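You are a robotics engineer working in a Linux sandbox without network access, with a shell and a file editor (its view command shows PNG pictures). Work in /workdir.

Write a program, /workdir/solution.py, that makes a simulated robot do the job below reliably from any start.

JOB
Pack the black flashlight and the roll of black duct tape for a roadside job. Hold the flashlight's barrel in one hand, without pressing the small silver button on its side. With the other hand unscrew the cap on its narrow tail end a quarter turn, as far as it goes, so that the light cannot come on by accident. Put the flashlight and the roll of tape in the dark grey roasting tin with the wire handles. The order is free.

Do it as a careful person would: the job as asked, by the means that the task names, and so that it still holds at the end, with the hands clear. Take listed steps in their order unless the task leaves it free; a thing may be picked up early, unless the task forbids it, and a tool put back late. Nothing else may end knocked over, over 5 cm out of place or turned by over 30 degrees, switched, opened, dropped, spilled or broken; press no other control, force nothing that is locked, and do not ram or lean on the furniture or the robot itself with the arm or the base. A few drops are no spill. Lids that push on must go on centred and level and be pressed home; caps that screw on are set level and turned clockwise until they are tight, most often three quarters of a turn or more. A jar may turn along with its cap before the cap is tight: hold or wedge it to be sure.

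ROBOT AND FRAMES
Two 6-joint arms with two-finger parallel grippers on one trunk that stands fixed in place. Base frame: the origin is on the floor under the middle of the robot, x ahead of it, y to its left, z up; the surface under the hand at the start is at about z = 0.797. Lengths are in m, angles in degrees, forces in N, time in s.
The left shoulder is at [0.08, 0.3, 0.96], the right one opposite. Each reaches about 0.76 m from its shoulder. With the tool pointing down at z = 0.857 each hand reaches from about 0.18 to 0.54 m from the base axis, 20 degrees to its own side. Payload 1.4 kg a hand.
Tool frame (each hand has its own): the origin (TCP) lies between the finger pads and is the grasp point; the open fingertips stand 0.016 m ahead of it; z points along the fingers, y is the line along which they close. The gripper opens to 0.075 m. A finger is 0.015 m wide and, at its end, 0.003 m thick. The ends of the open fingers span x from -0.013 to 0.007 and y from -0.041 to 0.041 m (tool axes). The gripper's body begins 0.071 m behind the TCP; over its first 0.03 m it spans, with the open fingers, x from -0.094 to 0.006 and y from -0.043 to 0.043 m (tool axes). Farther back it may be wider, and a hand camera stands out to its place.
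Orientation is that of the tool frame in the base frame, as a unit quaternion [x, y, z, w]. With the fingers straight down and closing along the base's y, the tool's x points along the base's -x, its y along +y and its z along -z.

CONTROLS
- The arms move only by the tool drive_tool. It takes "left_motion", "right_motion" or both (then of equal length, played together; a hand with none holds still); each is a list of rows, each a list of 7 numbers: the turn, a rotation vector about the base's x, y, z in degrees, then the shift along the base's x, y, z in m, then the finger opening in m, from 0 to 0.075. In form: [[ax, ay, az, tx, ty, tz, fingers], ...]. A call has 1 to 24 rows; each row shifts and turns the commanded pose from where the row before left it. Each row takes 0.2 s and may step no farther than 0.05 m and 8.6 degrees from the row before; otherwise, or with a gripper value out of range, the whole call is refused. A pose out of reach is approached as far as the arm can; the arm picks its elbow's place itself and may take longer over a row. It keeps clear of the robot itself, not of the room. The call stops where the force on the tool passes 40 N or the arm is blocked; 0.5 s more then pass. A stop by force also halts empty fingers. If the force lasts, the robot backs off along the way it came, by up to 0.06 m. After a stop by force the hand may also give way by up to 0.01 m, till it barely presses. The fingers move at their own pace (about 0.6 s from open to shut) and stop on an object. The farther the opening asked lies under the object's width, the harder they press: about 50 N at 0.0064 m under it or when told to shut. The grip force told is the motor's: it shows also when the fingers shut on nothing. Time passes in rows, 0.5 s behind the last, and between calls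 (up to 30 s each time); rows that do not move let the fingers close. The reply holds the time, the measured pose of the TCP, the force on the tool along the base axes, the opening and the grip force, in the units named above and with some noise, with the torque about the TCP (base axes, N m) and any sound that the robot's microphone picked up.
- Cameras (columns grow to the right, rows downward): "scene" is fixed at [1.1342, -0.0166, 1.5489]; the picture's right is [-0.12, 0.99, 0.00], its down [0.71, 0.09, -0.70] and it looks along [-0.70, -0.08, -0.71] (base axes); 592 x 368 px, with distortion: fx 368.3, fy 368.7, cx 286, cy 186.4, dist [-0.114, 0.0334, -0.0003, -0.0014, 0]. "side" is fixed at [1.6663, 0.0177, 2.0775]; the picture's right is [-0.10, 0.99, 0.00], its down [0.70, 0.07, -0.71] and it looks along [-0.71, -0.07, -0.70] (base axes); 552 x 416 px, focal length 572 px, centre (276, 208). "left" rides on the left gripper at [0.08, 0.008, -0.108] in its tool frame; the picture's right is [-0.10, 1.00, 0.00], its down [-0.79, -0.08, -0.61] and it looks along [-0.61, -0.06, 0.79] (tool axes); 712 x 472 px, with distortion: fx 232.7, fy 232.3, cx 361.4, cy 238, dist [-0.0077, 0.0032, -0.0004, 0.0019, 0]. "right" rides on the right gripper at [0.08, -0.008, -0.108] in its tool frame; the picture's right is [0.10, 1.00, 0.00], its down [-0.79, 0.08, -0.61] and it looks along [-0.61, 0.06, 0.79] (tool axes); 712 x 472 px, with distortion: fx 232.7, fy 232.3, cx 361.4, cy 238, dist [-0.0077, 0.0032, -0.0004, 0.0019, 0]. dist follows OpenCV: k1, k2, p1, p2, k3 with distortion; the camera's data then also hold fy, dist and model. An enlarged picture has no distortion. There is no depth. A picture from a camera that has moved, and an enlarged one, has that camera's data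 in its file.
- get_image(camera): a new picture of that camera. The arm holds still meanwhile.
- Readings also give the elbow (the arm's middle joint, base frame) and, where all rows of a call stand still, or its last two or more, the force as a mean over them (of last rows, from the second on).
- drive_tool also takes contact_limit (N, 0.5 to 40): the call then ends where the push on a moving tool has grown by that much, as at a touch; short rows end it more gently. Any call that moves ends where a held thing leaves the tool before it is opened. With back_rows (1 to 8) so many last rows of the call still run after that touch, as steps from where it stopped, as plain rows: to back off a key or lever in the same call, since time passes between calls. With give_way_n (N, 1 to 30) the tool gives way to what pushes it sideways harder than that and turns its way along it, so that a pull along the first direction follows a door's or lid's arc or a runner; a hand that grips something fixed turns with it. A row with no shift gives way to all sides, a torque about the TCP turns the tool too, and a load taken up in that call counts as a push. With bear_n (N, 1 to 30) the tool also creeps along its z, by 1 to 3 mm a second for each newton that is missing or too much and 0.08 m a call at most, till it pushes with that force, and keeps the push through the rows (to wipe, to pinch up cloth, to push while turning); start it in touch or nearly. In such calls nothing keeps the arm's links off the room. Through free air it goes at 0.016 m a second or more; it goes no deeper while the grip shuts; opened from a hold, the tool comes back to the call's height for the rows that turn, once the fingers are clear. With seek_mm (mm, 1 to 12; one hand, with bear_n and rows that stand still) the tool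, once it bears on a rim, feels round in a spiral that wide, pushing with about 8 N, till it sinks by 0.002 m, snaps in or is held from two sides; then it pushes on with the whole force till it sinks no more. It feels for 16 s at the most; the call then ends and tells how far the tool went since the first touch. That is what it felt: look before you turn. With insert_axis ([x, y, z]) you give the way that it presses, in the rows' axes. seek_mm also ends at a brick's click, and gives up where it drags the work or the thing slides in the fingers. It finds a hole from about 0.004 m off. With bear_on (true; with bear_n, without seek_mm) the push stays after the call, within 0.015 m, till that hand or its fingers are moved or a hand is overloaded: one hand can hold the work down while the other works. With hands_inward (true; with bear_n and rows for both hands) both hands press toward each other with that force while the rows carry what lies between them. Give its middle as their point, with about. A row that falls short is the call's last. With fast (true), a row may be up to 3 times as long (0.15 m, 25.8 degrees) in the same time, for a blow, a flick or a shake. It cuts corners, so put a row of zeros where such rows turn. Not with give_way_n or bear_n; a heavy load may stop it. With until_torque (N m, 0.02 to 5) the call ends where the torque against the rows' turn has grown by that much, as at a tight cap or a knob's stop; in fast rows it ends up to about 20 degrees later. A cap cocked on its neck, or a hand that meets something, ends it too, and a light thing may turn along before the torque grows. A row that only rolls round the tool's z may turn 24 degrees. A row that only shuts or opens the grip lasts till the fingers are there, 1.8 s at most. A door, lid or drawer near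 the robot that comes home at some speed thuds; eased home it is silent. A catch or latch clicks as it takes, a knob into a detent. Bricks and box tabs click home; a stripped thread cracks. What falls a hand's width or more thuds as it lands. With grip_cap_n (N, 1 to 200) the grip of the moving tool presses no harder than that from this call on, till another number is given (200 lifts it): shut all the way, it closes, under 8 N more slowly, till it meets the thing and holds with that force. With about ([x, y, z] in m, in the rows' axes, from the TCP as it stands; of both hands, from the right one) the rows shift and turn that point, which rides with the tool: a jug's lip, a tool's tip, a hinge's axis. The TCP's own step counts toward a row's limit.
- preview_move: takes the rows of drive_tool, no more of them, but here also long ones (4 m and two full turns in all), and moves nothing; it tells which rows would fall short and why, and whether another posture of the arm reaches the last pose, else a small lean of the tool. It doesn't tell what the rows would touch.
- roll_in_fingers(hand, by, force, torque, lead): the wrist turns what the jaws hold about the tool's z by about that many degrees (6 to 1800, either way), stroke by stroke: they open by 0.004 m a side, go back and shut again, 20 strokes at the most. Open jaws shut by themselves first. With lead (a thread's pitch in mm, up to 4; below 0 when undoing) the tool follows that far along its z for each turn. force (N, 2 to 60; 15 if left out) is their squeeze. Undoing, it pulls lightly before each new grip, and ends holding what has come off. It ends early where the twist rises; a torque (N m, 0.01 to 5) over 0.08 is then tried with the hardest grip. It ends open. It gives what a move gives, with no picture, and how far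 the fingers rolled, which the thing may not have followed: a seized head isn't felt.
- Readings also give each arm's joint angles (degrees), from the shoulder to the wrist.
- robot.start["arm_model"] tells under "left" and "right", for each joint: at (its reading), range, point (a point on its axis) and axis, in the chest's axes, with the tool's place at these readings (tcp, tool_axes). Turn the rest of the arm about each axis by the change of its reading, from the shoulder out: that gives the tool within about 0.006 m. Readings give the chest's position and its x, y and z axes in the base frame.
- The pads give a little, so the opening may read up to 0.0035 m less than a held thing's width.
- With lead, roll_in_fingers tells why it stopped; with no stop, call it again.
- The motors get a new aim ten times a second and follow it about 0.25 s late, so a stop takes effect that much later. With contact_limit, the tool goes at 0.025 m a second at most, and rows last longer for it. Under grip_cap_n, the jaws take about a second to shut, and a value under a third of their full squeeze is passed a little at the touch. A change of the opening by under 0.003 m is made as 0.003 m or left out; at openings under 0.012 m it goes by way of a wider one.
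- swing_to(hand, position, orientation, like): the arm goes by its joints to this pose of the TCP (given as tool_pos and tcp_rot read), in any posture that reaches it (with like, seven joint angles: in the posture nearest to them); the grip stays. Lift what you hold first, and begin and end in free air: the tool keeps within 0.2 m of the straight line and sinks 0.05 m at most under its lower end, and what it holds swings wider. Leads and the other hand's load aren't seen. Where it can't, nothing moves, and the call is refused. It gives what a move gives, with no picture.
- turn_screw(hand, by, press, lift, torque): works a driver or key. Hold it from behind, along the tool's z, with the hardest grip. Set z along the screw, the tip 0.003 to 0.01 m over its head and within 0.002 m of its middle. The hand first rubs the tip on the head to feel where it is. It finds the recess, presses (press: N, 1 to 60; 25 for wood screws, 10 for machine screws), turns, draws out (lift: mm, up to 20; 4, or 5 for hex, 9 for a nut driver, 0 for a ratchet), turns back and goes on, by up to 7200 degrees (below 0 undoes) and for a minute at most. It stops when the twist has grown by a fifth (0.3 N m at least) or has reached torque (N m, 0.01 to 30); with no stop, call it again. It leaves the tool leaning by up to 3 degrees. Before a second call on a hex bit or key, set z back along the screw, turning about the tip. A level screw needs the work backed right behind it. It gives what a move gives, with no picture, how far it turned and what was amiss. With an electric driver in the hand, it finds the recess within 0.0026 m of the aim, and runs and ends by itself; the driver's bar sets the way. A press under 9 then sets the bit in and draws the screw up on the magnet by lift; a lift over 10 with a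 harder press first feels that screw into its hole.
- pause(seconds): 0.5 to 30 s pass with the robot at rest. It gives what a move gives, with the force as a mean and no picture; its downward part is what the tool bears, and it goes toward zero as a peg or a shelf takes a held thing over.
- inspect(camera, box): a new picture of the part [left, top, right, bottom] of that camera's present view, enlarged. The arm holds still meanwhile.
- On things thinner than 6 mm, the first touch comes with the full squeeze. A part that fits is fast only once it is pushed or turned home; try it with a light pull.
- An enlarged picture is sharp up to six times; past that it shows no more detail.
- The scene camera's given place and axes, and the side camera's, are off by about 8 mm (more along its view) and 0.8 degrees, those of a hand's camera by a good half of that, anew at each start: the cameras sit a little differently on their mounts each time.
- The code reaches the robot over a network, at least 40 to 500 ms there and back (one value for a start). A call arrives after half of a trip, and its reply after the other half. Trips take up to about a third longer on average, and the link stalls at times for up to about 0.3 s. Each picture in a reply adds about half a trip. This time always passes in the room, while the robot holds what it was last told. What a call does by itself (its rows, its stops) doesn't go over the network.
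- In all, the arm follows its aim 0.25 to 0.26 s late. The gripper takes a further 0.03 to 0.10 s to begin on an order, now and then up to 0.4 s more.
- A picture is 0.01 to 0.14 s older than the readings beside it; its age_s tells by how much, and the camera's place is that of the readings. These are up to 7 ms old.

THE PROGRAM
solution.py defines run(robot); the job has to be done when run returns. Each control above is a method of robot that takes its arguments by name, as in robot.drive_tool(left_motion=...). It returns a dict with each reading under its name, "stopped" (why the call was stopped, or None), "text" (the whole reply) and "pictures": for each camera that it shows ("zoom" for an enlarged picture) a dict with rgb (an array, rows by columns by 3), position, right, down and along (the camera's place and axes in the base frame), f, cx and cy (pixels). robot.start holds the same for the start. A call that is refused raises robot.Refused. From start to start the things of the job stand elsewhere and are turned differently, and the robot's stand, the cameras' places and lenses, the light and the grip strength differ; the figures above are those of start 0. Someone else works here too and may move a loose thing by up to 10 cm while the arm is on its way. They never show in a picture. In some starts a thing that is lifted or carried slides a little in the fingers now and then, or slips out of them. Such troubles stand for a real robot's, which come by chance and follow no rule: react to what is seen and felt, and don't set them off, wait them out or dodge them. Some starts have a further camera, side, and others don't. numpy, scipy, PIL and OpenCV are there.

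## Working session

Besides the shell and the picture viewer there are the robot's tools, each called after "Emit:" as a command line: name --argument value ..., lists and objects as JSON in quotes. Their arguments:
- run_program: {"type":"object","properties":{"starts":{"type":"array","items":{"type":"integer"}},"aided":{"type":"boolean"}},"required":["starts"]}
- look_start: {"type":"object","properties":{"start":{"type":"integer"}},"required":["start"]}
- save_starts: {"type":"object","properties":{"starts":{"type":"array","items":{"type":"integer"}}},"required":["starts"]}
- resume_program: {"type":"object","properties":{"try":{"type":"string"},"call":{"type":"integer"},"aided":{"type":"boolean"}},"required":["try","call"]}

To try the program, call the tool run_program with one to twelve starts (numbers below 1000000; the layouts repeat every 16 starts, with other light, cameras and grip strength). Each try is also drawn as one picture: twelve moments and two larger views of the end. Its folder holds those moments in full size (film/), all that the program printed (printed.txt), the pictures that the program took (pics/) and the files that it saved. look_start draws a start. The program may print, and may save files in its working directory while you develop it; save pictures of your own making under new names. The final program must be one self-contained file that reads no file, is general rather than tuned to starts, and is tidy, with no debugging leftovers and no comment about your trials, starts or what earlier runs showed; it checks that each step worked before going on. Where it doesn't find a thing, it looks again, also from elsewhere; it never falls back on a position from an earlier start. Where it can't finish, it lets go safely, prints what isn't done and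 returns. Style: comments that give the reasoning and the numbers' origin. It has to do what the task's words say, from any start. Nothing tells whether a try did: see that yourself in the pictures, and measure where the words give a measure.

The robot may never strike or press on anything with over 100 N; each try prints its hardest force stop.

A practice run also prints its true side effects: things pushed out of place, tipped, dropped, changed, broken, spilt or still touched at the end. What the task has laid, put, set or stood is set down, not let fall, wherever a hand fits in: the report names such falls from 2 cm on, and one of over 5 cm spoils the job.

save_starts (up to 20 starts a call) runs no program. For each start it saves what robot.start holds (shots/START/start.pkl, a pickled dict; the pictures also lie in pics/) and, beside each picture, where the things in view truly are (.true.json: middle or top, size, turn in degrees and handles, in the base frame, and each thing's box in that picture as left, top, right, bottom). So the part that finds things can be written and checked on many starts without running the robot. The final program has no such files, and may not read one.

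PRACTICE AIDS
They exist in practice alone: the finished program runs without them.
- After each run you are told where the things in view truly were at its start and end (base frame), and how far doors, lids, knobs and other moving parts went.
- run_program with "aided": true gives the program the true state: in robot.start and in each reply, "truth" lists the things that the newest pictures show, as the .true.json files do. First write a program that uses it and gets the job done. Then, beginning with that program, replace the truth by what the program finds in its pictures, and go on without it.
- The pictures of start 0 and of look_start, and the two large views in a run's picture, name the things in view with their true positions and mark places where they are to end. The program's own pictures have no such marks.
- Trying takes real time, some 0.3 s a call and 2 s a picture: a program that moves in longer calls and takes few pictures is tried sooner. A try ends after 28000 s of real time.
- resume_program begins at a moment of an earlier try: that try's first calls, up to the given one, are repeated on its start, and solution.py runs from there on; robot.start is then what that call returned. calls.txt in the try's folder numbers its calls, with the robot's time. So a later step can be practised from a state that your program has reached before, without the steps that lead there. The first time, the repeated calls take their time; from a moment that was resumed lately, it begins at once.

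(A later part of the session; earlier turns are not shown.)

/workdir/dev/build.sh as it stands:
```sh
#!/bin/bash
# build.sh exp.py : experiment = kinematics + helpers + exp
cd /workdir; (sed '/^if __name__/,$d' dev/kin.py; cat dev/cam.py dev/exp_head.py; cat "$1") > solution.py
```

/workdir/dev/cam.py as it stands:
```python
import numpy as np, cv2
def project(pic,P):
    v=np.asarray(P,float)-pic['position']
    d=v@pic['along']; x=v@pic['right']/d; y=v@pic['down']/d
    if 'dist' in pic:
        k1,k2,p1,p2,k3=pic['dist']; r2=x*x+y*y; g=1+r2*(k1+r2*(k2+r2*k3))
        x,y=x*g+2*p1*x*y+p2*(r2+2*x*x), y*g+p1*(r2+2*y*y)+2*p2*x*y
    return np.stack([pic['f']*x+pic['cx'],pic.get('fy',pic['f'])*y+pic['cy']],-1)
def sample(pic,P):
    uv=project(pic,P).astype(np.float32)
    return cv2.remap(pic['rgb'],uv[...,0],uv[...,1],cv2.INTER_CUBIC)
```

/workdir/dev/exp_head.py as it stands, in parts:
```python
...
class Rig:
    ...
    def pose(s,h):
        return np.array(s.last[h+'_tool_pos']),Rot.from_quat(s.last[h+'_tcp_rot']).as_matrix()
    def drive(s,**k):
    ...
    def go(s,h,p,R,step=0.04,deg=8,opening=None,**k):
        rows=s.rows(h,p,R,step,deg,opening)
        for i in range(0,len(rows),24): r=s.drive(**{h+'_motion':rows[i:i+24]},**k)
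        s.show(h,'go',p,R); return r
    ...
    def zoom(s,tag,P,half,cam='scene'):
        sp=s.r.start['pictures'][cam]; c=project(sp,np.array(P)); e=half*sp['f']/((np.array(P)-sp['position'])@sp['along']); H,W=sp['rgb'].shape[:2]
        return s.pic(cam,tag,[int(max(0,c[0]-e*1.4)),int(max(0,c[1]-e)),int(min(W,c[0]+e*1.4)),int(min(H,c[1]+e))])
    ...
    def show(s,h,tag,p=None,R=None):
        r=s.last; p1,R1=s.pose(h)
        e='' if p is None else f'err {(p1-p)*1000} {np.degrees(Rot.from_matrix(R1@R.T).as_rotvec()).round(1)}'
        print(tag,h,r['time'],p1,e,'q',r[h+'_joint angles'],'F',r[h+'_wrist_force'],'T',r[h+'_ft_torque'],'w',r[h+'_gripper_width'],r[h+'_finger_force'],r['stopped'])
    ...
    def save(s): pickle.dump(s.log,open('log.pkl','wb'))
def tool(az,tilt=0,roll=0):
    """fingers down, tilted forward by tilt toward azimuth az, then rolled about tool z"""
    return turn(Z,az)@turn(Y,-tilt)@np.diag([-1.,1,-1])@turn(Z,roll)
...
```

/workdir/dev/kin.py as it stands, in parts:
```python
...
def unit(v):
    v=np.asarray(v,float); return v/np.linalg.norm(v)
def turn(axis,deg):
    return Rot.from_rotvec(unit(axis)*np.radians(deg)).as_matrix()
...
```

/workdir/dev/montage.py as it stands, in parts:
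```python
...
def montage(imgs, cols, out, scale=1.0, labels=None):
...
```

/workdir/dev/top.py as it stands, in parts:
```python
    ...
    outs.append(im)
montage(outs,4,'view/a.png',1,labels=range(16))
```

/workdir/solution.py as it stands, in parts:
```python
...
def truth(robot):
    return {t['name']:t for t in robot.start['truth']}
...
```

Emit:
resume_program --try "005_start10" --call 32 --aided true

```text
start 10: the program crashed; ended at 37 s after 3 calls; force stops 0; side effects: flashlight is still touched; picture: runs/006_start10/film.png
truly, at the start (base frame, m): flashlight middle [0.522, 0.188, 0.814], turned 45.0 degrees; lockout tail cap middle [0.466, 0.244, 0.81], turned to -0.0 degrees (shut 0.0, open 90.0); roasting tin middle [0.469, -0.183, 0.822], turned 85.0 degrees; duct tape roll middle [0.728, 0.177, 0.824], turned 100.0 degrees; flashlight button middle [0.535, 0.175, 0.831], slid to -0.0 (shut 0.0, open 0.002); near left captive bolt middle [0.792, -0.277, 0.847], slid to -0.0 (shut 0.0, open 0.01); near second captive bolt middle [0.784, -0.418, 0.842], slid to -0.0 (shut 0.0, open 0.01); steel parts dish middle [0.79, 0.41, 0.818], turned -90.0 degrees; rail bolt middle [0.82, -0.397, 0.853], turned -90.0 degrees; port gasket middle [0.831, -0.338, 0.869], turned -90.0 degrees
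truly, at the end (base frame, m): flashlight middle [0.484, 0.174, 0.921], turned 0.0 degrees; lockout tail cap middle [0.485, 0.254, 0.928], turned to 0.0 degrees (shut 0.0, open 90.0); roasting tin middle [0.469, -0.183, 0.822], turned 85.0 degrees; duct tape roll middle [0.728, 0.177, 0.824], turned 100.0 degrees; steel parts dish middle [0.79, 0.41, 0.818], turned -90.0 degrees; trim clip tool middle [0.836, -0.002, 0.813], turned -90.0 degrees
truly, parts that move: lockout tail cap turns from 0 (shut) to 90 (open) degrees: -0 at the start, -0 to -0 on the way, 0 at the end; flashlight button slides from 0 (shut) to 2 (open) mm: -0 at the start, -0 to -0 on the way, -0 at the end; near left captive bolt slides from 0 (shut) to 10 (open) mm: -0 at the start, -0 to -0 on the way, -0 at the end; near second captive bolt slides from 0 (shut) to 10 (open) mm: -0 at the start, -0 to -0 on the way, -0 at the end
start left 29.3 [0.4767 0.1248 0.9268]  q [28.4, 41.2, 0.0, 61.0, 66.4, 102.2, -12.2] F [-7.6, 4.6, -4.5] T [0.02, 0.04, 0.09] w 0.024 57.0 None
go left 32.2 [0.4817 0.1148 0.9229] err [ 1.7 -5.2 -7.1] [ 1.2  1.3 -0.5] q [24.0, 46.4, 0.0, 51.3, 79.6, 104.9, 72.9] F [-4.8, 2.0, -3.9] T [-0.02, -0.05, -0.1] w 0.024 57.1 None
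time: 32.2
left_tool_pos: [0.4817, 0.1148, 0.9229]
left_tcp_rot: [-0.413, 0.901, 0.069, 0.113]
left_wrist_force: [-4.8, 2.0, -3.9]
left_ft_torque: [-0.02, -0.05, -0.1]
left_gripper_width: 0.024
left_finger_force: 57.1
left_joint angles: [24.0, 46.4, 0.0, 51.3, 79.6, 104.9, 72.9]
left_elbow: [0.2531, 0.2138, 1.1422]
right_tool_pos: [0.2794, -0.5491, 1.0003]
right_tcp_rot: [0.423, 0.902, -0.041, 0.079]
right_wrist_force: [-1.7, 3.3, -1.4]
right_ft_torque: [-0.08, -0.05, 0.0]
right_gripper_width: 0.075
right_finger_force: 0.0
right_joint angles: [-48.5, 13.6, 0.0, 83.8, 72.4, 90.7, 1.6]
right_elbow: [0.1139, -0.361, 1.217]
left joints allow a turn about the tool's z of: [40.0, -40.0]
chest position: [-0.0, -0.0, 0.96]
chest axes: [[1.0, 0.0, 0.0], [0.0, 1.0, 0.0], [0.0, 0.0, 1.0]]
go left 33.0 [0.4818 0.1148 0.9231] err [ 1.8 -5.2 -6.9] [ 1.2  1.3 -0.5] q [24.0, 46.4, 0.0, 51.3, 79.6, 105.0, 72.9] F [1.1, -1.2, -2.8] T [-0.07, 0.03, 0.0] w 0.024 57.3 None
go left 37.2 [0.4845 0.1993 0.9301] err [ 4.5 -0.7  0.1] [-0.2  2.2  0.6] q [18.4, 44.8, 0.0, 53.7, 83.5, 89.0, -70.9] F [6.5, -4.1, 0.5] T [0.03, -0.05, 0.07] w 0.024 57.0 None
Traceback (most recent call last):
  File "solution.py", line 117, in run
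    g.go(h,[0.48,0.2,0.93],tool(-90,0)); g.zoom('hand',[0.48,0.22,1.0],0.11)
                                         ~~~~~~^^^^^^^^^^^^^^^^^^^^^^^^^^^^^
  File "solution.py", line 86, in zoom
    sp=s.r.start['pictures'][cam]; c=project(sp,np.array(P)); e=half*sp['f']/((np.array(P)-sp['position'])@sp['along']); H,W=sp['rgb'].shape[:2]
       ~~~~~~~~~~~~~~~~~~~~~^^^^^
KeyError: 'scene'
```

```bash
cd /workdir; python3 - <<'E'
s=open('dev/exp_head.py').read()
s=s.replace("        sp=s.r.start['pictures'][cam]; c=","        if not hasattr(s,'sp'): s.sp=s.r.start.get('pictures',{}).get(cam) or s.r.get_image(camera=cam)['pictures'][cam]\n        sp=s.sp; c=")
open('dev/exp_head.py','w').write(s)
E
cat > dev/e3.py <<'E'
def run(robot):
    g=Rig(robot); h='left'; g.open[h]=0
    g.drive(left_motion=[[0,0,7.5,0,0,0,0]]*12); g.show(h,'turn'); print(g.last['text'][-300:])
    g.cmd[h]=g.pose(h)
    g.go(h,[0.48,0.2,0.93],tool(0,10)); 
    g.go(h,[0.48,0.2,0.93],tool(-90,0)); g.zoom('hand',[0.48,0.22,1.0],0.11)
    g.go(h,[0.45,0.2,0.93],tool(-90,0)@turn(X,25)); g.zoom('hand',[0.45,0.22,1.0],0.11)
    g.go(h,[0.45,0.2,0.93],tool(-90,0)@turn(X,-25)); g.zoom('hand',[0.45,0.22,1.0],0.11)
    g.save()
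E
dev/build.sh dev/e3.py
```

```text
(no output)
```

Emit:
resume_program --try "005_start10" --call 32 --aided true

```text
start 10: the program ran to its end; ended at 39 s after 9 calls; force stops 0; side effects: flashlight is still touched; picture: runs/007_start10/film.png
truly, at the start (base frame, m): flashlight middle [0.522, 0.188, 0.814], turned 45.0 degrees; lockout tail cap middle [0.466, 0.244, 0.81], turned to -0.0 degrees (shut 0.0, open 90.0); roasting tin middle [0.469, -0.183, 0.822], turned 85.0 degrees; duct tape roll middle [0.728, 0.177, 0.824], turned 100.0 degrees; flashlight button middle [0.535, 0.175, 0.831], slid to -0.0 (shut 0.0, open 0.002); near left captive bolt middle [0.792, -0.277, 0.847], slid to -0.0 (shut 0.0, open 0.01); near second captive bolt middle [0.784, -0.418, 0.842], slid to -0.0 (shut 0.0, open 0.01); steel parts dish middle [0.79, 0.41, 0.818], turned -90.0 degrees; rail bolt middle [0.82, -0.397, 0.853], turned -90.0 degrees; port gasket middle [0.831, -0.338, 0.869], turned -90.0 degrees
truly, at the end (base frame, m): flashlight middle [0.456, 0.19, 0.905], turned -3.0 degrees; lockout tail cap middle [0.452, 0.27, 0.916], turned to 0.0 degrees (shut 0.0, open 90.0); roasting tin middle [0.469, -0.183, 0.822], turned 85.0 degrees; duct tape roll middle [0.728, 0.177, 0.824], turned 100.0 degrees; flashlight button middle [0.448, 0.17, 0.914], slid to -0.0 (shut 0.0, open 0.002); steel parts dish middle [0.79, 0.41, 0.818], turned -90.0 degrees; trim clip tool middle [0.836, -0.002, 0.813], turned -90.0 degrees
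truly, parts that move: lockout tail cap turns from 0 (shut) to 90 (open) degrees: -0 at the start, -0 to -0 on the way, 0 at the end; flashlight button slides from 0 (shut) to 2 (open) mm: -0 at the start, -0 to -0 on the way, -0 at the end; near left captive bolt slides from 0 (shut) to 10 (open) mm: -0 at the start, -0 to -0 on the way, -0 at the end; near second captive bolt slides from 0 (shut) to 10 (open) mm: -0 at the start, -0 to -0 on the way, -0 at the end
EXTRA ['left hand out of reach, approached as far as the arm can: row 6 (row 6: joint 4 at its end (1 is at the shoulder); short by 0.001 m and 8.0 degrees)']
turn left 31.0 [0.4911 0.1117 0.9235]  q [27.1, 55.9, 0.0, 34.7, 83.3, 106.2, 24.0] F [-11.6, 6.2, -6.1] T [-0.23, -0.42, -0.1] w 0.024 57.1 None
er_width: 0.075
right_finger_force: 0.0
right_joint angles: [-48.5, 13.6, 0.0, 83.8, 72.4, 90.7, 1.6]
right_elbow: [0.1139, -0.361, 1.217]
left joints allow a turn about the tool's z of: [140.0, -90.0]
chest position: [-0.0, -0.0, 0.96]
chest axes: [[1.0, 0.0, 0.0], [0.0, 1.0, 0.0], [0.0, 0.0, 1.0]]
go left 32.2 [0.4697 0.2101 0.9287] err [-10.3  10.1  -1.3] [2.5 3.3 0.1] q [12.6, 38.6, 0.0, 63.8, 71.6, 93.9, 12.3] F [6.4, -1.8, 0.9] T [0.09, -0.01, 0.12] w 0.024 56.9 None
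go left 35.1 [0.4691 0.211  0.9253] err [-10.9  11.   -4.7] [ 2.4 -0.8 -0. ] q [19.0, 36.8, 0.0, 68.8, 74.5, 92.5, -71.0] F [8.0, -2.6, -0.5] T [0.07, 0.01, 0.08] w 0.024 56.9 None
EXTRA ['left hand out of reach, approached as far as the arm can: row 2 (row 2: joint 4 at its end (1 is at the shoulder); short by 0.003 m and 3.0 degrees)']
go left 36.5 [0.4608 0.2085 0.9316] err [10.8  8.5  1.6] [  1.8 -18.9  -0.7] q [18.7, 42.3, 0.0, 58.4, 85.7, 90.0, -71.8] F [-11.2, 2.7, -5.3] T [0.06, -0.3, -0.02] w 0.024 57.4 None
go left 38.6 [0.4506 0.2118 0.9219] err [ 0.6 11.8 -8.1] [  2.7 -14.4   0.9] q [26.1, 6.6, 0.0, 124.0, 13.9, 108.8, -69.7] F [4.9, -1.8, -1.7] T [0.01, 0.13, -0.01] w 0.024 57.3 None
```

```bash
cd /workdir; cat > dev/meas3.py <<'E'
import sys; sys.path.insert(0,'dev')
from cam import *; from kin import *; from montage import montage
import pickle
L=pickle.load(open('runs/007_start10/log.pkl','rb'))
outs=[]
for l in (L[0],L[2]):
    p=np.array(l['read']['left_tool_pos']); R=Rot.from_quat(l['read']['left_tcp_rot']).as_matrix(); res=0.0003
    x,z=np.meshgrid(np.arange(-0.13,0.13,res),np.arange(-0.2,0.04,res))
    im=sample(l['pic'],p+x[...,None]*R[:,0]+z[...,None]*R[:,2]); im=(255*(im/255.)**0.5).astype(np.uint8)
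    print((unit(p-l['pic']['position'])@R))
    for k in range(-200,200,20):
        u=int((k/1000+0.13)/res); cv2.line(im,(u,0),(u,12),(255,0,0),1); cv2.putText(im,str(k),(u-12,26),0,0.4,(255,0,0),1)
        v=int((k/1000+0.2)/res); cv2.line(im,(0,v),(12,v),(255,0,0),1); cv2.putText(im,str(k),(14,v+4),0,0.4,(255,0,0),1)
    for a,b in((0,0),(0.08,-0.108)): cv2.circle(im,(int((a+0.13)/res),int((b+0.2)/res)),4,(0,255,0),-1)
    outs.append(im)
montage(outs,2,'view/a.png',1)
E
python3 dev/meas3.py
```

```text
[ 0.07053427 -0.8533361   0.51656792]
[ 0.08576697 -0.9871079  -0.13513707]
```

View /workdir/view/a.png

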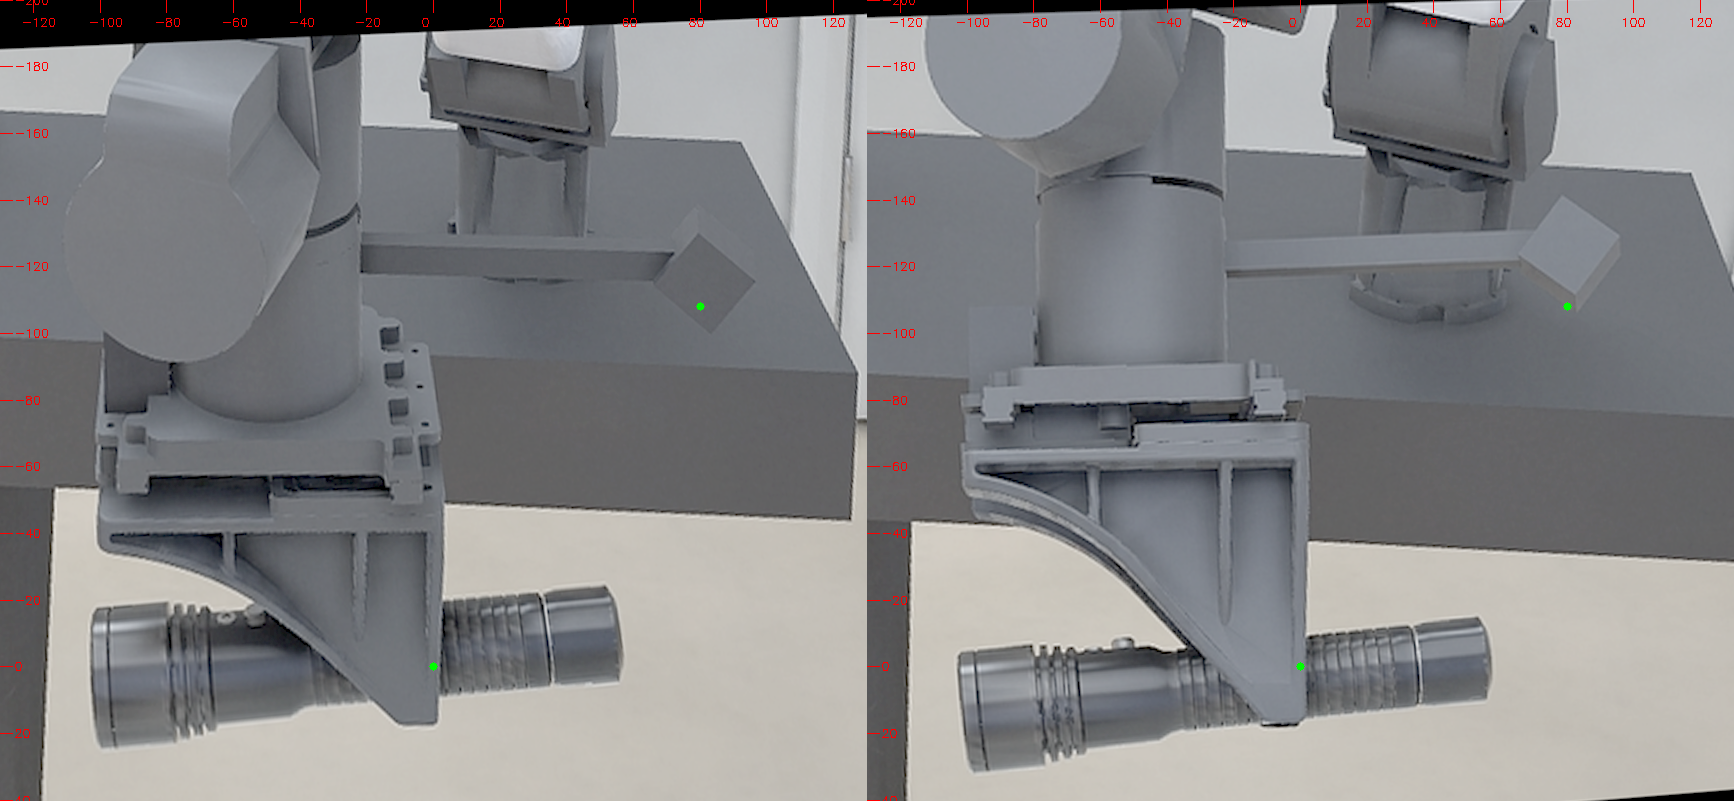

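```bash
cd /workdir; mkdir -p src; cat > src/10_geometry.py <<'E'
import cv2
import numpy as np
from scipy.spatial.transform import Rotation

X, Y, Z = np.eye(3)


# ---------------------------------------------------------------- geometry

def unit(v):
    v = np.asarray(v, float)
    return v / np.linalg.norm(v, axis=-1, keepdims=True)


def turn(axis, degrees):
    return Rotation.from_rotvec(unit(axis) * np.radians(degrees)).as_matrix()


def rotvec(R):
    """The turn R as a rotation vector in degrees."""
    return np.degrees(Rotation.from_matrix(R).as_rotvec())


def heading(v):
    return np.degrees(np.arctan2(v[1], v[0]))


def level(degrees):
    """The level unit vector with this heading."""
    return np.array([np.cos(np.radians(degrees)), np.sin(np.radians(degrees)), 0.0])


def wrap(degrees):
    return (degrees + 180.0) % 360.0 - 180.0


class Pose:
    """A frame: origin p and axes (the columns of R) in its parent frame."""

    def __init__(self, p=(0.0, 0.0, 0.0), R=np.eye(3)):
        self.p, self.R = np.array(p, float), np.array(R, float)

    def __matmul__(self, other):
        return Pose(self.p + self.R @ other.p, self.R @ other.R)

    def __call__(self, points):
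        return np.asarray(points, float) @ self.R.T + self.p

    def inv(self):
        return Pose(-self.R.T @ self.p, self.R.T)

    def shifted(self, by):
        return Pose(self.p + by, self.R)

    def turned(self, axis, degrees, about=None):
        """Turned about an axis of the parent frame through `about` (or the origin p)."""
        about = self.p if about is None else about
        T = turn(axis, degrees)
        return Pose(about + T @ (self.p - about), T @ self.R)

    def nudged(self, d):
        """Shifted by d[:3] and turned by d[3:] (radians), both in its own axes."""
        return self @ Pose(d[:3], cv2.Rodrigues(np.asarray(d[3:], float))[0])


def lying(p, yaw):
    return Pose(p, turn(Z, yaw))


def tool_axes(azimuth, tilt=0.0, roll=0.0):
    """Fingers down and then raised by `tilt` toward `azimuth`; with no roll they close
    level and the hand's camera trails behind them."""
    return turn(Z, azimuth) @ turn(Y, -tilt) @ np.diag([-1.0, 1.0, -1.0]) @ turn(Z, roll)


# -------------------------------------------------------------- kinematics

class Kinematics:
    """Closed-form model of one arm; its lengths are taken from robot.start["arm_model"].

    The joints are: turret, shoulder, elbow, wrist pitch, wrist yaw, roll. The first four
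    keep the wrist centre (where the last two axes cross) in one upright plane."""

    def __init__(self, model, chest):
        point, at = np.array(model["point"]) + chest, model["at"]
        axes = np.array(model["tool_axes"]).T
        along = unit(axes[:, 2])
        fore = point[4] - point[3]
        wrist = point[6] + along * ((point[5] - point[6]) @ along)
        self.base = np.append(point[0][:2], 0.0)
        self.shoulder = np.array([np.linalg.norm((point[1] - point[0])[:2]), point[1][2]])
        self.upper, self.fore = np.linalg.norm(point[3] - point[1]), np.linalg.norm(fore)
        self.straight = at[1] + at[3] - np.degrees(np.arctan2(np.hypot(*fore[:2]), fore[2]))
        self.link = np.linalg.norm(wrist - point[4])
        self.tcp = axes.T @ (np.array(model["tcp"]) + chest - wrist)
        self.limits = np.array(model["range"])[[0, 1, 3, 4, 5, 6]]
        self.mirror = -np.sign(model["axis"][0][2])

    def joints(self, pose):
        """Joint angles for a tool pose, and the length the arm has to spare (m)."""
        wrist = pose.p - pose.R @ self.tcp
        turret = heading(wrist - self.base)
        ahead, left = level(turret), level(turret + 90.0)
        x, z = pose.R[:, 0], pose.R[:, 2]
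        pitch = np.arctan2(z @ ahead, z[2]) % (2 * np.pi)
        yaw = np.degrees(np.arcsin(np.clip(z @ left, -1.0, 1.0)))
        x0 = ahead * np.cos(pitch) - Z * np.sin(pitch)
        roll = np.degrees(np.arctan2(x @ left * (z @ (ahead * np.sin(pitch) + Z * np.cos(pitch)))
                                     - (z @ left) * (x @ (ahead * np.sin(pitch) + Z * np.cos(pitch))),
                                     x @ x0))
        r = (wrist - self.base) @ ahead - self.shoulder[0] - self.link * np.sin(pitch)
        h = wrist[2] - self.shoulder[1] - self.link * np.cos(pitch)
        span = np.hypot(r, h)
        bend = np.arccos(np.clip((span ** 2 - self.upper ** 2 - self.fore ** 2)
                                 / (2 * self.upper * self.fore), -1.0, 1.0))
        shoulder = np.degrees(np.arctan2(r, h) - np.arctan2(
            self.fore * np.sin(bend), self.upper + self.fore * np.cos(bend)))
        elbow = np.degrees(bend) + self.straight
        q = [-self.mirror * turret, shoulder, elbow, np.degrees(pitch) - shoulder - elbow,
             90.0 + self.mirror * yaw, -self.mirror * roll]
        return np.array(q), self.upper + self.fore - span

    def chain(self, q):
        """The tool's pose at these joint angles, and the places of the joints."""
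        turret = -self.mirror * q[0]
        ahead = level(turret)
        angles = np.radians([q[1], q[1] + q[2] - self.straight, q[1] + q[2] + q[3]])
        places = [self.base + ahead * self.shoulder[0] + Z * self.shoulder[1]]
        for angle, length in zip(angles, (self.upper, self.fore, self.link)):
            places.append(places[-1] + length * (ahead * np.sin(angle) + Z * np.cos(angle)))
        R = (turn(Z, turret) @ turn(Y, np.degrees(angles[2]))
             @ turn(X, -self.mirror * (q[4] - 90.0)) @ turn(Z, -self.mirror * q[5]))
        return Pose(places[-1] + R @ self.tcp, R), np.array(places)

    def slack(self, pose):
        """How far a pose is inside the arm's limits, in degrees (below 0: out of reach).
        A millimetre of spare length counts as half a degree."""
        q, spare = self.joints(pose)
        return min((q - self.limits[:, 0]).min(), (self.limits[:, 1] - q).min(), spare * 500.0)
E
python3 - <<'E'
import pickle,sys
exec(open('src/10_geometry.py').read())
np.set_printoptions(precision=4,suppress=True)
s=pickle.load(open('shots/10/start.pkl','rb')); L=pickle.load(open('runs/005_start10/log.pkl','rb'))
for h in('left','right'):
  k=Kinematics(s['arm_model'][h],np.array(s['chest position']))
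  for l in L[4:12:2]:
    r=l['read']; P=Pose(r[h+'_tool_pos'],Rotation.from_quat(r[h+'_tcp_rot']).as_matrix())
    q,sp=k.joints(P); F,_=k.chain(q); print(q.round(1),r[h+'_joint angles'],F.p-P.p,rotvec(F.R@P.R.T))
E
```

```text
[ 13.   46.4  65.1  62.2  84.6 -31.4] [13.1, 46.4, 0.0, 65.1, 62.2, 84.7, -31.3] [-0. -0.  0.] [ 0.  0. -0.]
[21.9 44.1 64.3 73.1 90.2 71.3] [21.9, 44.0, 0.0, 64.4, 73.1, 90.2, 71.3] [-0. -0.  0.] [0. 0. 0.]
[ 16.1  28.1 108.9  22.3  54.7 117.2] [16.1, 28.0, 0.0, 108.9, 22.2, 54.7, 117.3] [ 0. -0.  0.] [-0. -0.  0.]
[ 19.6  38.8  62.   77.3 104.5   3.7] [19.5, 38.7, 0.0, 62.1, 77.2, 104.5, 3.7] [ 0. -0.  0.] [-0. -0.  0.]
[-48.5  13.6  83.9  72.5  90.7   1.7] [-48.5, 13.5, 0.0, 84.0, 72.4, 90.7, 1.6] [-0.  0.  0.] [0. 0. 0.]
[-48.5  13.5  83.9  72.4  90.7   1.7] [-48.5, 13.6, 0.0, 83.9, 72.4, 90.7, 1.6] [ 0. -0.  0.] [-0. -0.  0.]
[-48.5  13.5  83.9  72.4  90.7   1.7] [-48.5, 13.6, 0.0, 83.9, 72.4, 90.7, 1.6] [ 0. -0.  0.] [-0. -0.  0.]
[-48.5  13.6  83.8  72.4  90.7   1.7] [-48.5, 13.6, 0.0, 83.8, 72.4, 90.7, 1.6] [0. 0. 0.] [ 0.  0. -0.]
```

```bash
cd /workdir; python3 - <<'E'
s=open('src/10_geometry.py').read()
old=s[s.index("        x0 = ahead * np.cos(pitch)"):s.index("        r = (wrist - self.base) @ ahead")]
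new='''        x0 = ahead * np.cos(pitch) - Z * np.sin(pitch)
        roll = np.degrees(np.arctan2(-pose.R[:, 1] @ x0, pose.R[:, 0] @ x0))
'''
s=s.replace(old,new).replace("        x, z = pose.R[:, 0], pose.R[:, 2]\n","        z = pose.R[:, 2]\n")
open('src/10_geometry.py','w').write(s)
E
cat > src/50_arm.py <<'E'


# -------------------------------------------------------------------- arms

class Arm:
    """One arm. The joints are soft, so every move is reckoned from where the tool is read
    to be: what the arm sagged or trailed before is then carried along as a correction."""

    def __init__(self, link, side):
        self.link, self.side = link, side
        start = link.robot.start
        self.kin = Kinematics(start["arm_model"][side], np.array(start["chest position"]))
        self.outward = np.sign(self.kin.base[1])
        self.opening = OPEN

    @property
    def pose(self):
        read = self.link.reading
        return Pose(read[self.side + "_tool_pos"],
                    Rotation.from_quat(read[self.side + "_tcp_rot"]).as_matrix())

    @property
    def width(self):
        return self.link.reading[self.side + "_gripper_width"]

    def drive(self, rows, **options):
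        """Play rows of (turn, shift). True if they all ran."""
        rows = [[float(v) for v in row] + [float(self.opening)] for row in rows]
        for i in range(0, len(rows), 24):
            reply = self.link.drive(**{self.side + "_motion": rows[i:i + 24]}, **options)
            if reply["stopped"] or "out of reach" in reply["text"]:
                return False
        return True

    def path(self, start, goal, step, turn_step):
        """Poses from start to goal, eased at both ends. The tool keeps to the straight line
        and turns as its joints would, which keeps the wrist inside its range; where the line
        leaves the arm's reach, the joints' own path is taken."""
        q0, q1 = self.kin.joints(start)[0], self.kin.joints(goal)[0]
        off0, off1 = (rotvec(pose.R @ self.kin.chain(q)[0].R.T) for pose, q in ((start, q0), (goal, q1)))
        count = max(np.linalg.norm(goal.p - start.p) / step,
                    np.linalg.norm(rotvec(goal.R @ start.R.T)) / turn_step)
        count = int(np.ceil(count)) + 2 * (count > 1.0) or 1
        for straight in (True, False):
            while True:
                pace = np.minimum(np.minimum(np.arange(1, count + 1), np.arange(count, 0, -1)), 2.5)
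                poses = [start]
                for t in np.cumsum(pace)[:-1] / pace.sum():
                    pose = self.kin.chain(q0 + t * (q1 - q0))[0]
                    poses.append(Pose(start.p + t * (goal.p - start.p), pose.R) if straight else pose)
                poses.append(goal)
                rows = np.array(steps(poses))
                if (np.linalg.norm(rows[:, :3], axis=1).max() <= 8.4
                        and np.linalg.norm(rows[:, 3:], axis=1).max() <= 0.048):
                    break
                count += 1
            floor = min(1.0, self.kin.slack(start), self.kin.slack(goal)) - 0.01
            if all(self.kin.slack(pose) >= floor for pose in poses):
                break
        return poses

    def move(self, goal, step=0.035, turn_step=7.0, **options):
        return self.drive(steps(self.path(self.pose, goal, step, turn_step)), **options)

    def settle(self, goal, within=0.0015, tries=3):
        """Take out what friction and sag have left of the way to goal."""
        for _ in range(tries):
            miss, twist = goal.p - self.pose.p, rotvec(goal.R @ self.pose.R.T)
            if np.linalg.norm(miss) < within and np.linalg.norm(twist) < 1.2:
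                break
            self.drive([np.r_[np.clip(0.8 * twist, -4, 4), np.clip(0.8 * miss, -0.02, 0.02)]])

    def fingers(self, opening, force=None):
        self.opening = opening
        self.drive([np.zeros(6)], **({} if force is None else {"grip_cap_n": force}))


def steps(poses):
    return [np.r_[rotvec(b.R @ a.R.T), b.p - a.p] for a, b in zip(poses, poses[1:])]


class Link:
    """The robot, with its newest readings."""

    def __init__(self, robot):
        self.robot, self.reading = robot, robot.start

    def drive(self, **arguments):
        self.reading = self.robot.drive_tool(**arguments)
        return self.reading
E
cat > dev/proxy.py <<'E'


# ======== development only ========
import pickle as _pk, time as _tm
np.set_printoptions(precision=4,suppress=True,linewidth=200)
class Proxy:
    def __init__(s,robot,verbose=True):
        s._r=robot; s.start=robot.start; s.Refused=robot.Refused; s.log=[]; s.read=robot.start; s.tag=''; s.verbose=verbose; s.n=0
        s.truth={t['name']:t for t in robot.start.get('truth',[])}
        s.start0={k:v for k,v in robot.start.items() if k not in('text',)}
    def __getattr__(s,name):
        def call(**k):
            r=getattr(s._r,name)(**k)
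            if name!='preview_move': s.n+=1
            for t in r.get('truth',[]): s.truth[t['name']]=t
            if 'left_tool_pos' in r: s.read=r
            rd={a:b for a,b in s.read.items() if a not in('pictures','truth','text','arm_model')}
            if r.get('pictures'):
                s.log.append(dict(n=s.n,tag=s.tag,cam=k.get('camera'),box=k.get('box'),pic=list(r['pictures'].values())[0],truth=dict(s.truth),read=rd))
            elif s.verbose and 'left_tool_pos' in r:
                extra=[l for l in r['text'].splitlines() if not l.startswith(('time','left_','right_','chest','left joints','right joints'))]
                for h in('left','right'):
                    m=k.get(h+'_motion')
                    if m is None and k.get('hand')!=h: continue
                    t=np.sum(m,0) if m else np.zeros(7); o={a:b for a,b in k.items() if not a.endswith('_motion')}
                    print(f"#{s.n} {r['time']:.0f}s {h[0].upper()} {len(m or [])}x d{(t[3:6]*1000).round(1)} r{t[:3].round(0)} ->",np.array(r[h+'_tool_pos']),'q',np.array(r[h+'_joint angles'])[[0,1,3,4,5,6]].round(0),'F',np.array(r[h+'_wrist_force']).round(0),'T',r[h+'_ft_torque'],'w',r[h+'_gripper_width'],round(r[h+'_finger_force']),o or '',extra or '')
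            return r
        return call
    def save(s): _pk.dump(dict(start=s.start0,log=s.log),open('log.pkl','wb'))
E
cat > dev/mk.sh <<'E'
#!/bin/bash
# mk.sh tail.py : the sources, the logging proxy and an experiment
cd /workdir; cat src/*.py dev/proxy.py "$1" > solution.py; python3 -m py_compile solution.py
E
chmod +x dev/mk.sh
cat > dev/c1.py <<'E'
OPEN=0.075
def run(robot):
    r=Proxy(robot); link=Link(r); L,R=Arm(link,'left'),Arm(link,'right'); T=r.truth
    try:
        for a in(L,R):
            a.move(Pose(a.pose.p+[0,0,0.06],tool_axes(0,10)))
            a.move(Pose([0.33,a.outward*0.56,0.99],tool_axes(a.outward*45,15)))
        r.tag='parked'; sp=r.get_image(camera='scene')['pictures']['scene']
        def zoom(tag,P,half):
            v=np.array(P)-sp['position']; d=v@sp['along']; xy=np.array([v@sp['right'],v@sp['down']])/d; xy*=1+sp['dist'][0]*(xy@xy); c=xy*sp['f']+[sp['cx'],sp['cy']]; e=half*sp['f']/d
            r.tag=tag; r.inspect(camera='scene',box=[int(max(0,c[0]-e*1.4)),int(max(0,c[1]-e)),int(min(592,c[0]+e*1.4)),int(min(368,c[1]+e))])
        f,t,n=(np.array(T[k]['centre']) for k in('flashlight','duct tape roll','roasting tin'))
        zoom('zf',f,0.1); zoom('zt',t,0.09); zoom('zn',n,0.19)
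        for a in(L,R):
            r.tag='fingers'; r.inspect(camera=a.side,box=[250,175,470,321])
        p=f-0.02*level(-45)
        L.move(Pose([p[0],p[1],0.90],tool_axes(-45,10))); r.tag='fl_high'; r.get_image(camera='left')
        L.move(Pose([p[0],p[1],0.85],tool_axes(-45,10))); r.tag='fl_low'; r.get_image(camera='left'); r.inspect(camera='left',box=[190,60,530,330])
        L.move(Pose([p[0],p[1],0.91],tool_axes(-45,10)))
        az=heading(t-L.kin.base); u=level(az); L.opening=0
        g=t-0.12*u; L.move(Pose([g[0],g[1],0.95],tool_axes(az,45))); r.tag='tape_high'; r.get_image(camera='left')
        d=np.linalg.norm((t-L.kin.base)[:2]); g=L.kin.base+u*min(d-0.03,0.705); L.move(Pose([g[0],g[1],0.905],tool_axes(az,58))); r.tag='tape_low'; r.get_image(camera='left')
        L.opening=OPEN
        L.move(Pose([0.5,0.25,0.98],tool_axes(0,30)))
        L.move(Pose([0.33,0.56,0.99],tool_axes(45,15)))
        az=heading(n-R.kin.base)
        R.move(Pose([n[0],n[1],0.94],tool_axes(az,25))); r.tag='tin_high'; r.get_image(camera='right')
        R.move(Pose([n[0],n[1],0.89],tool_axes(az+40,15))); r.tag='tin_low'; r.get_image(camera='right')
        R.move(Pose([n[0],n[1],0.94],tool_axes(az,25)))
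        R.move(Pose([0.47,0.08,0.92],tool_axes(43,28))); r.tag='mid'; r.get_image(camera='right')
    finally: r.save()
E
dev/mk.sh dev/c1.py
```

```text
(no output)
```

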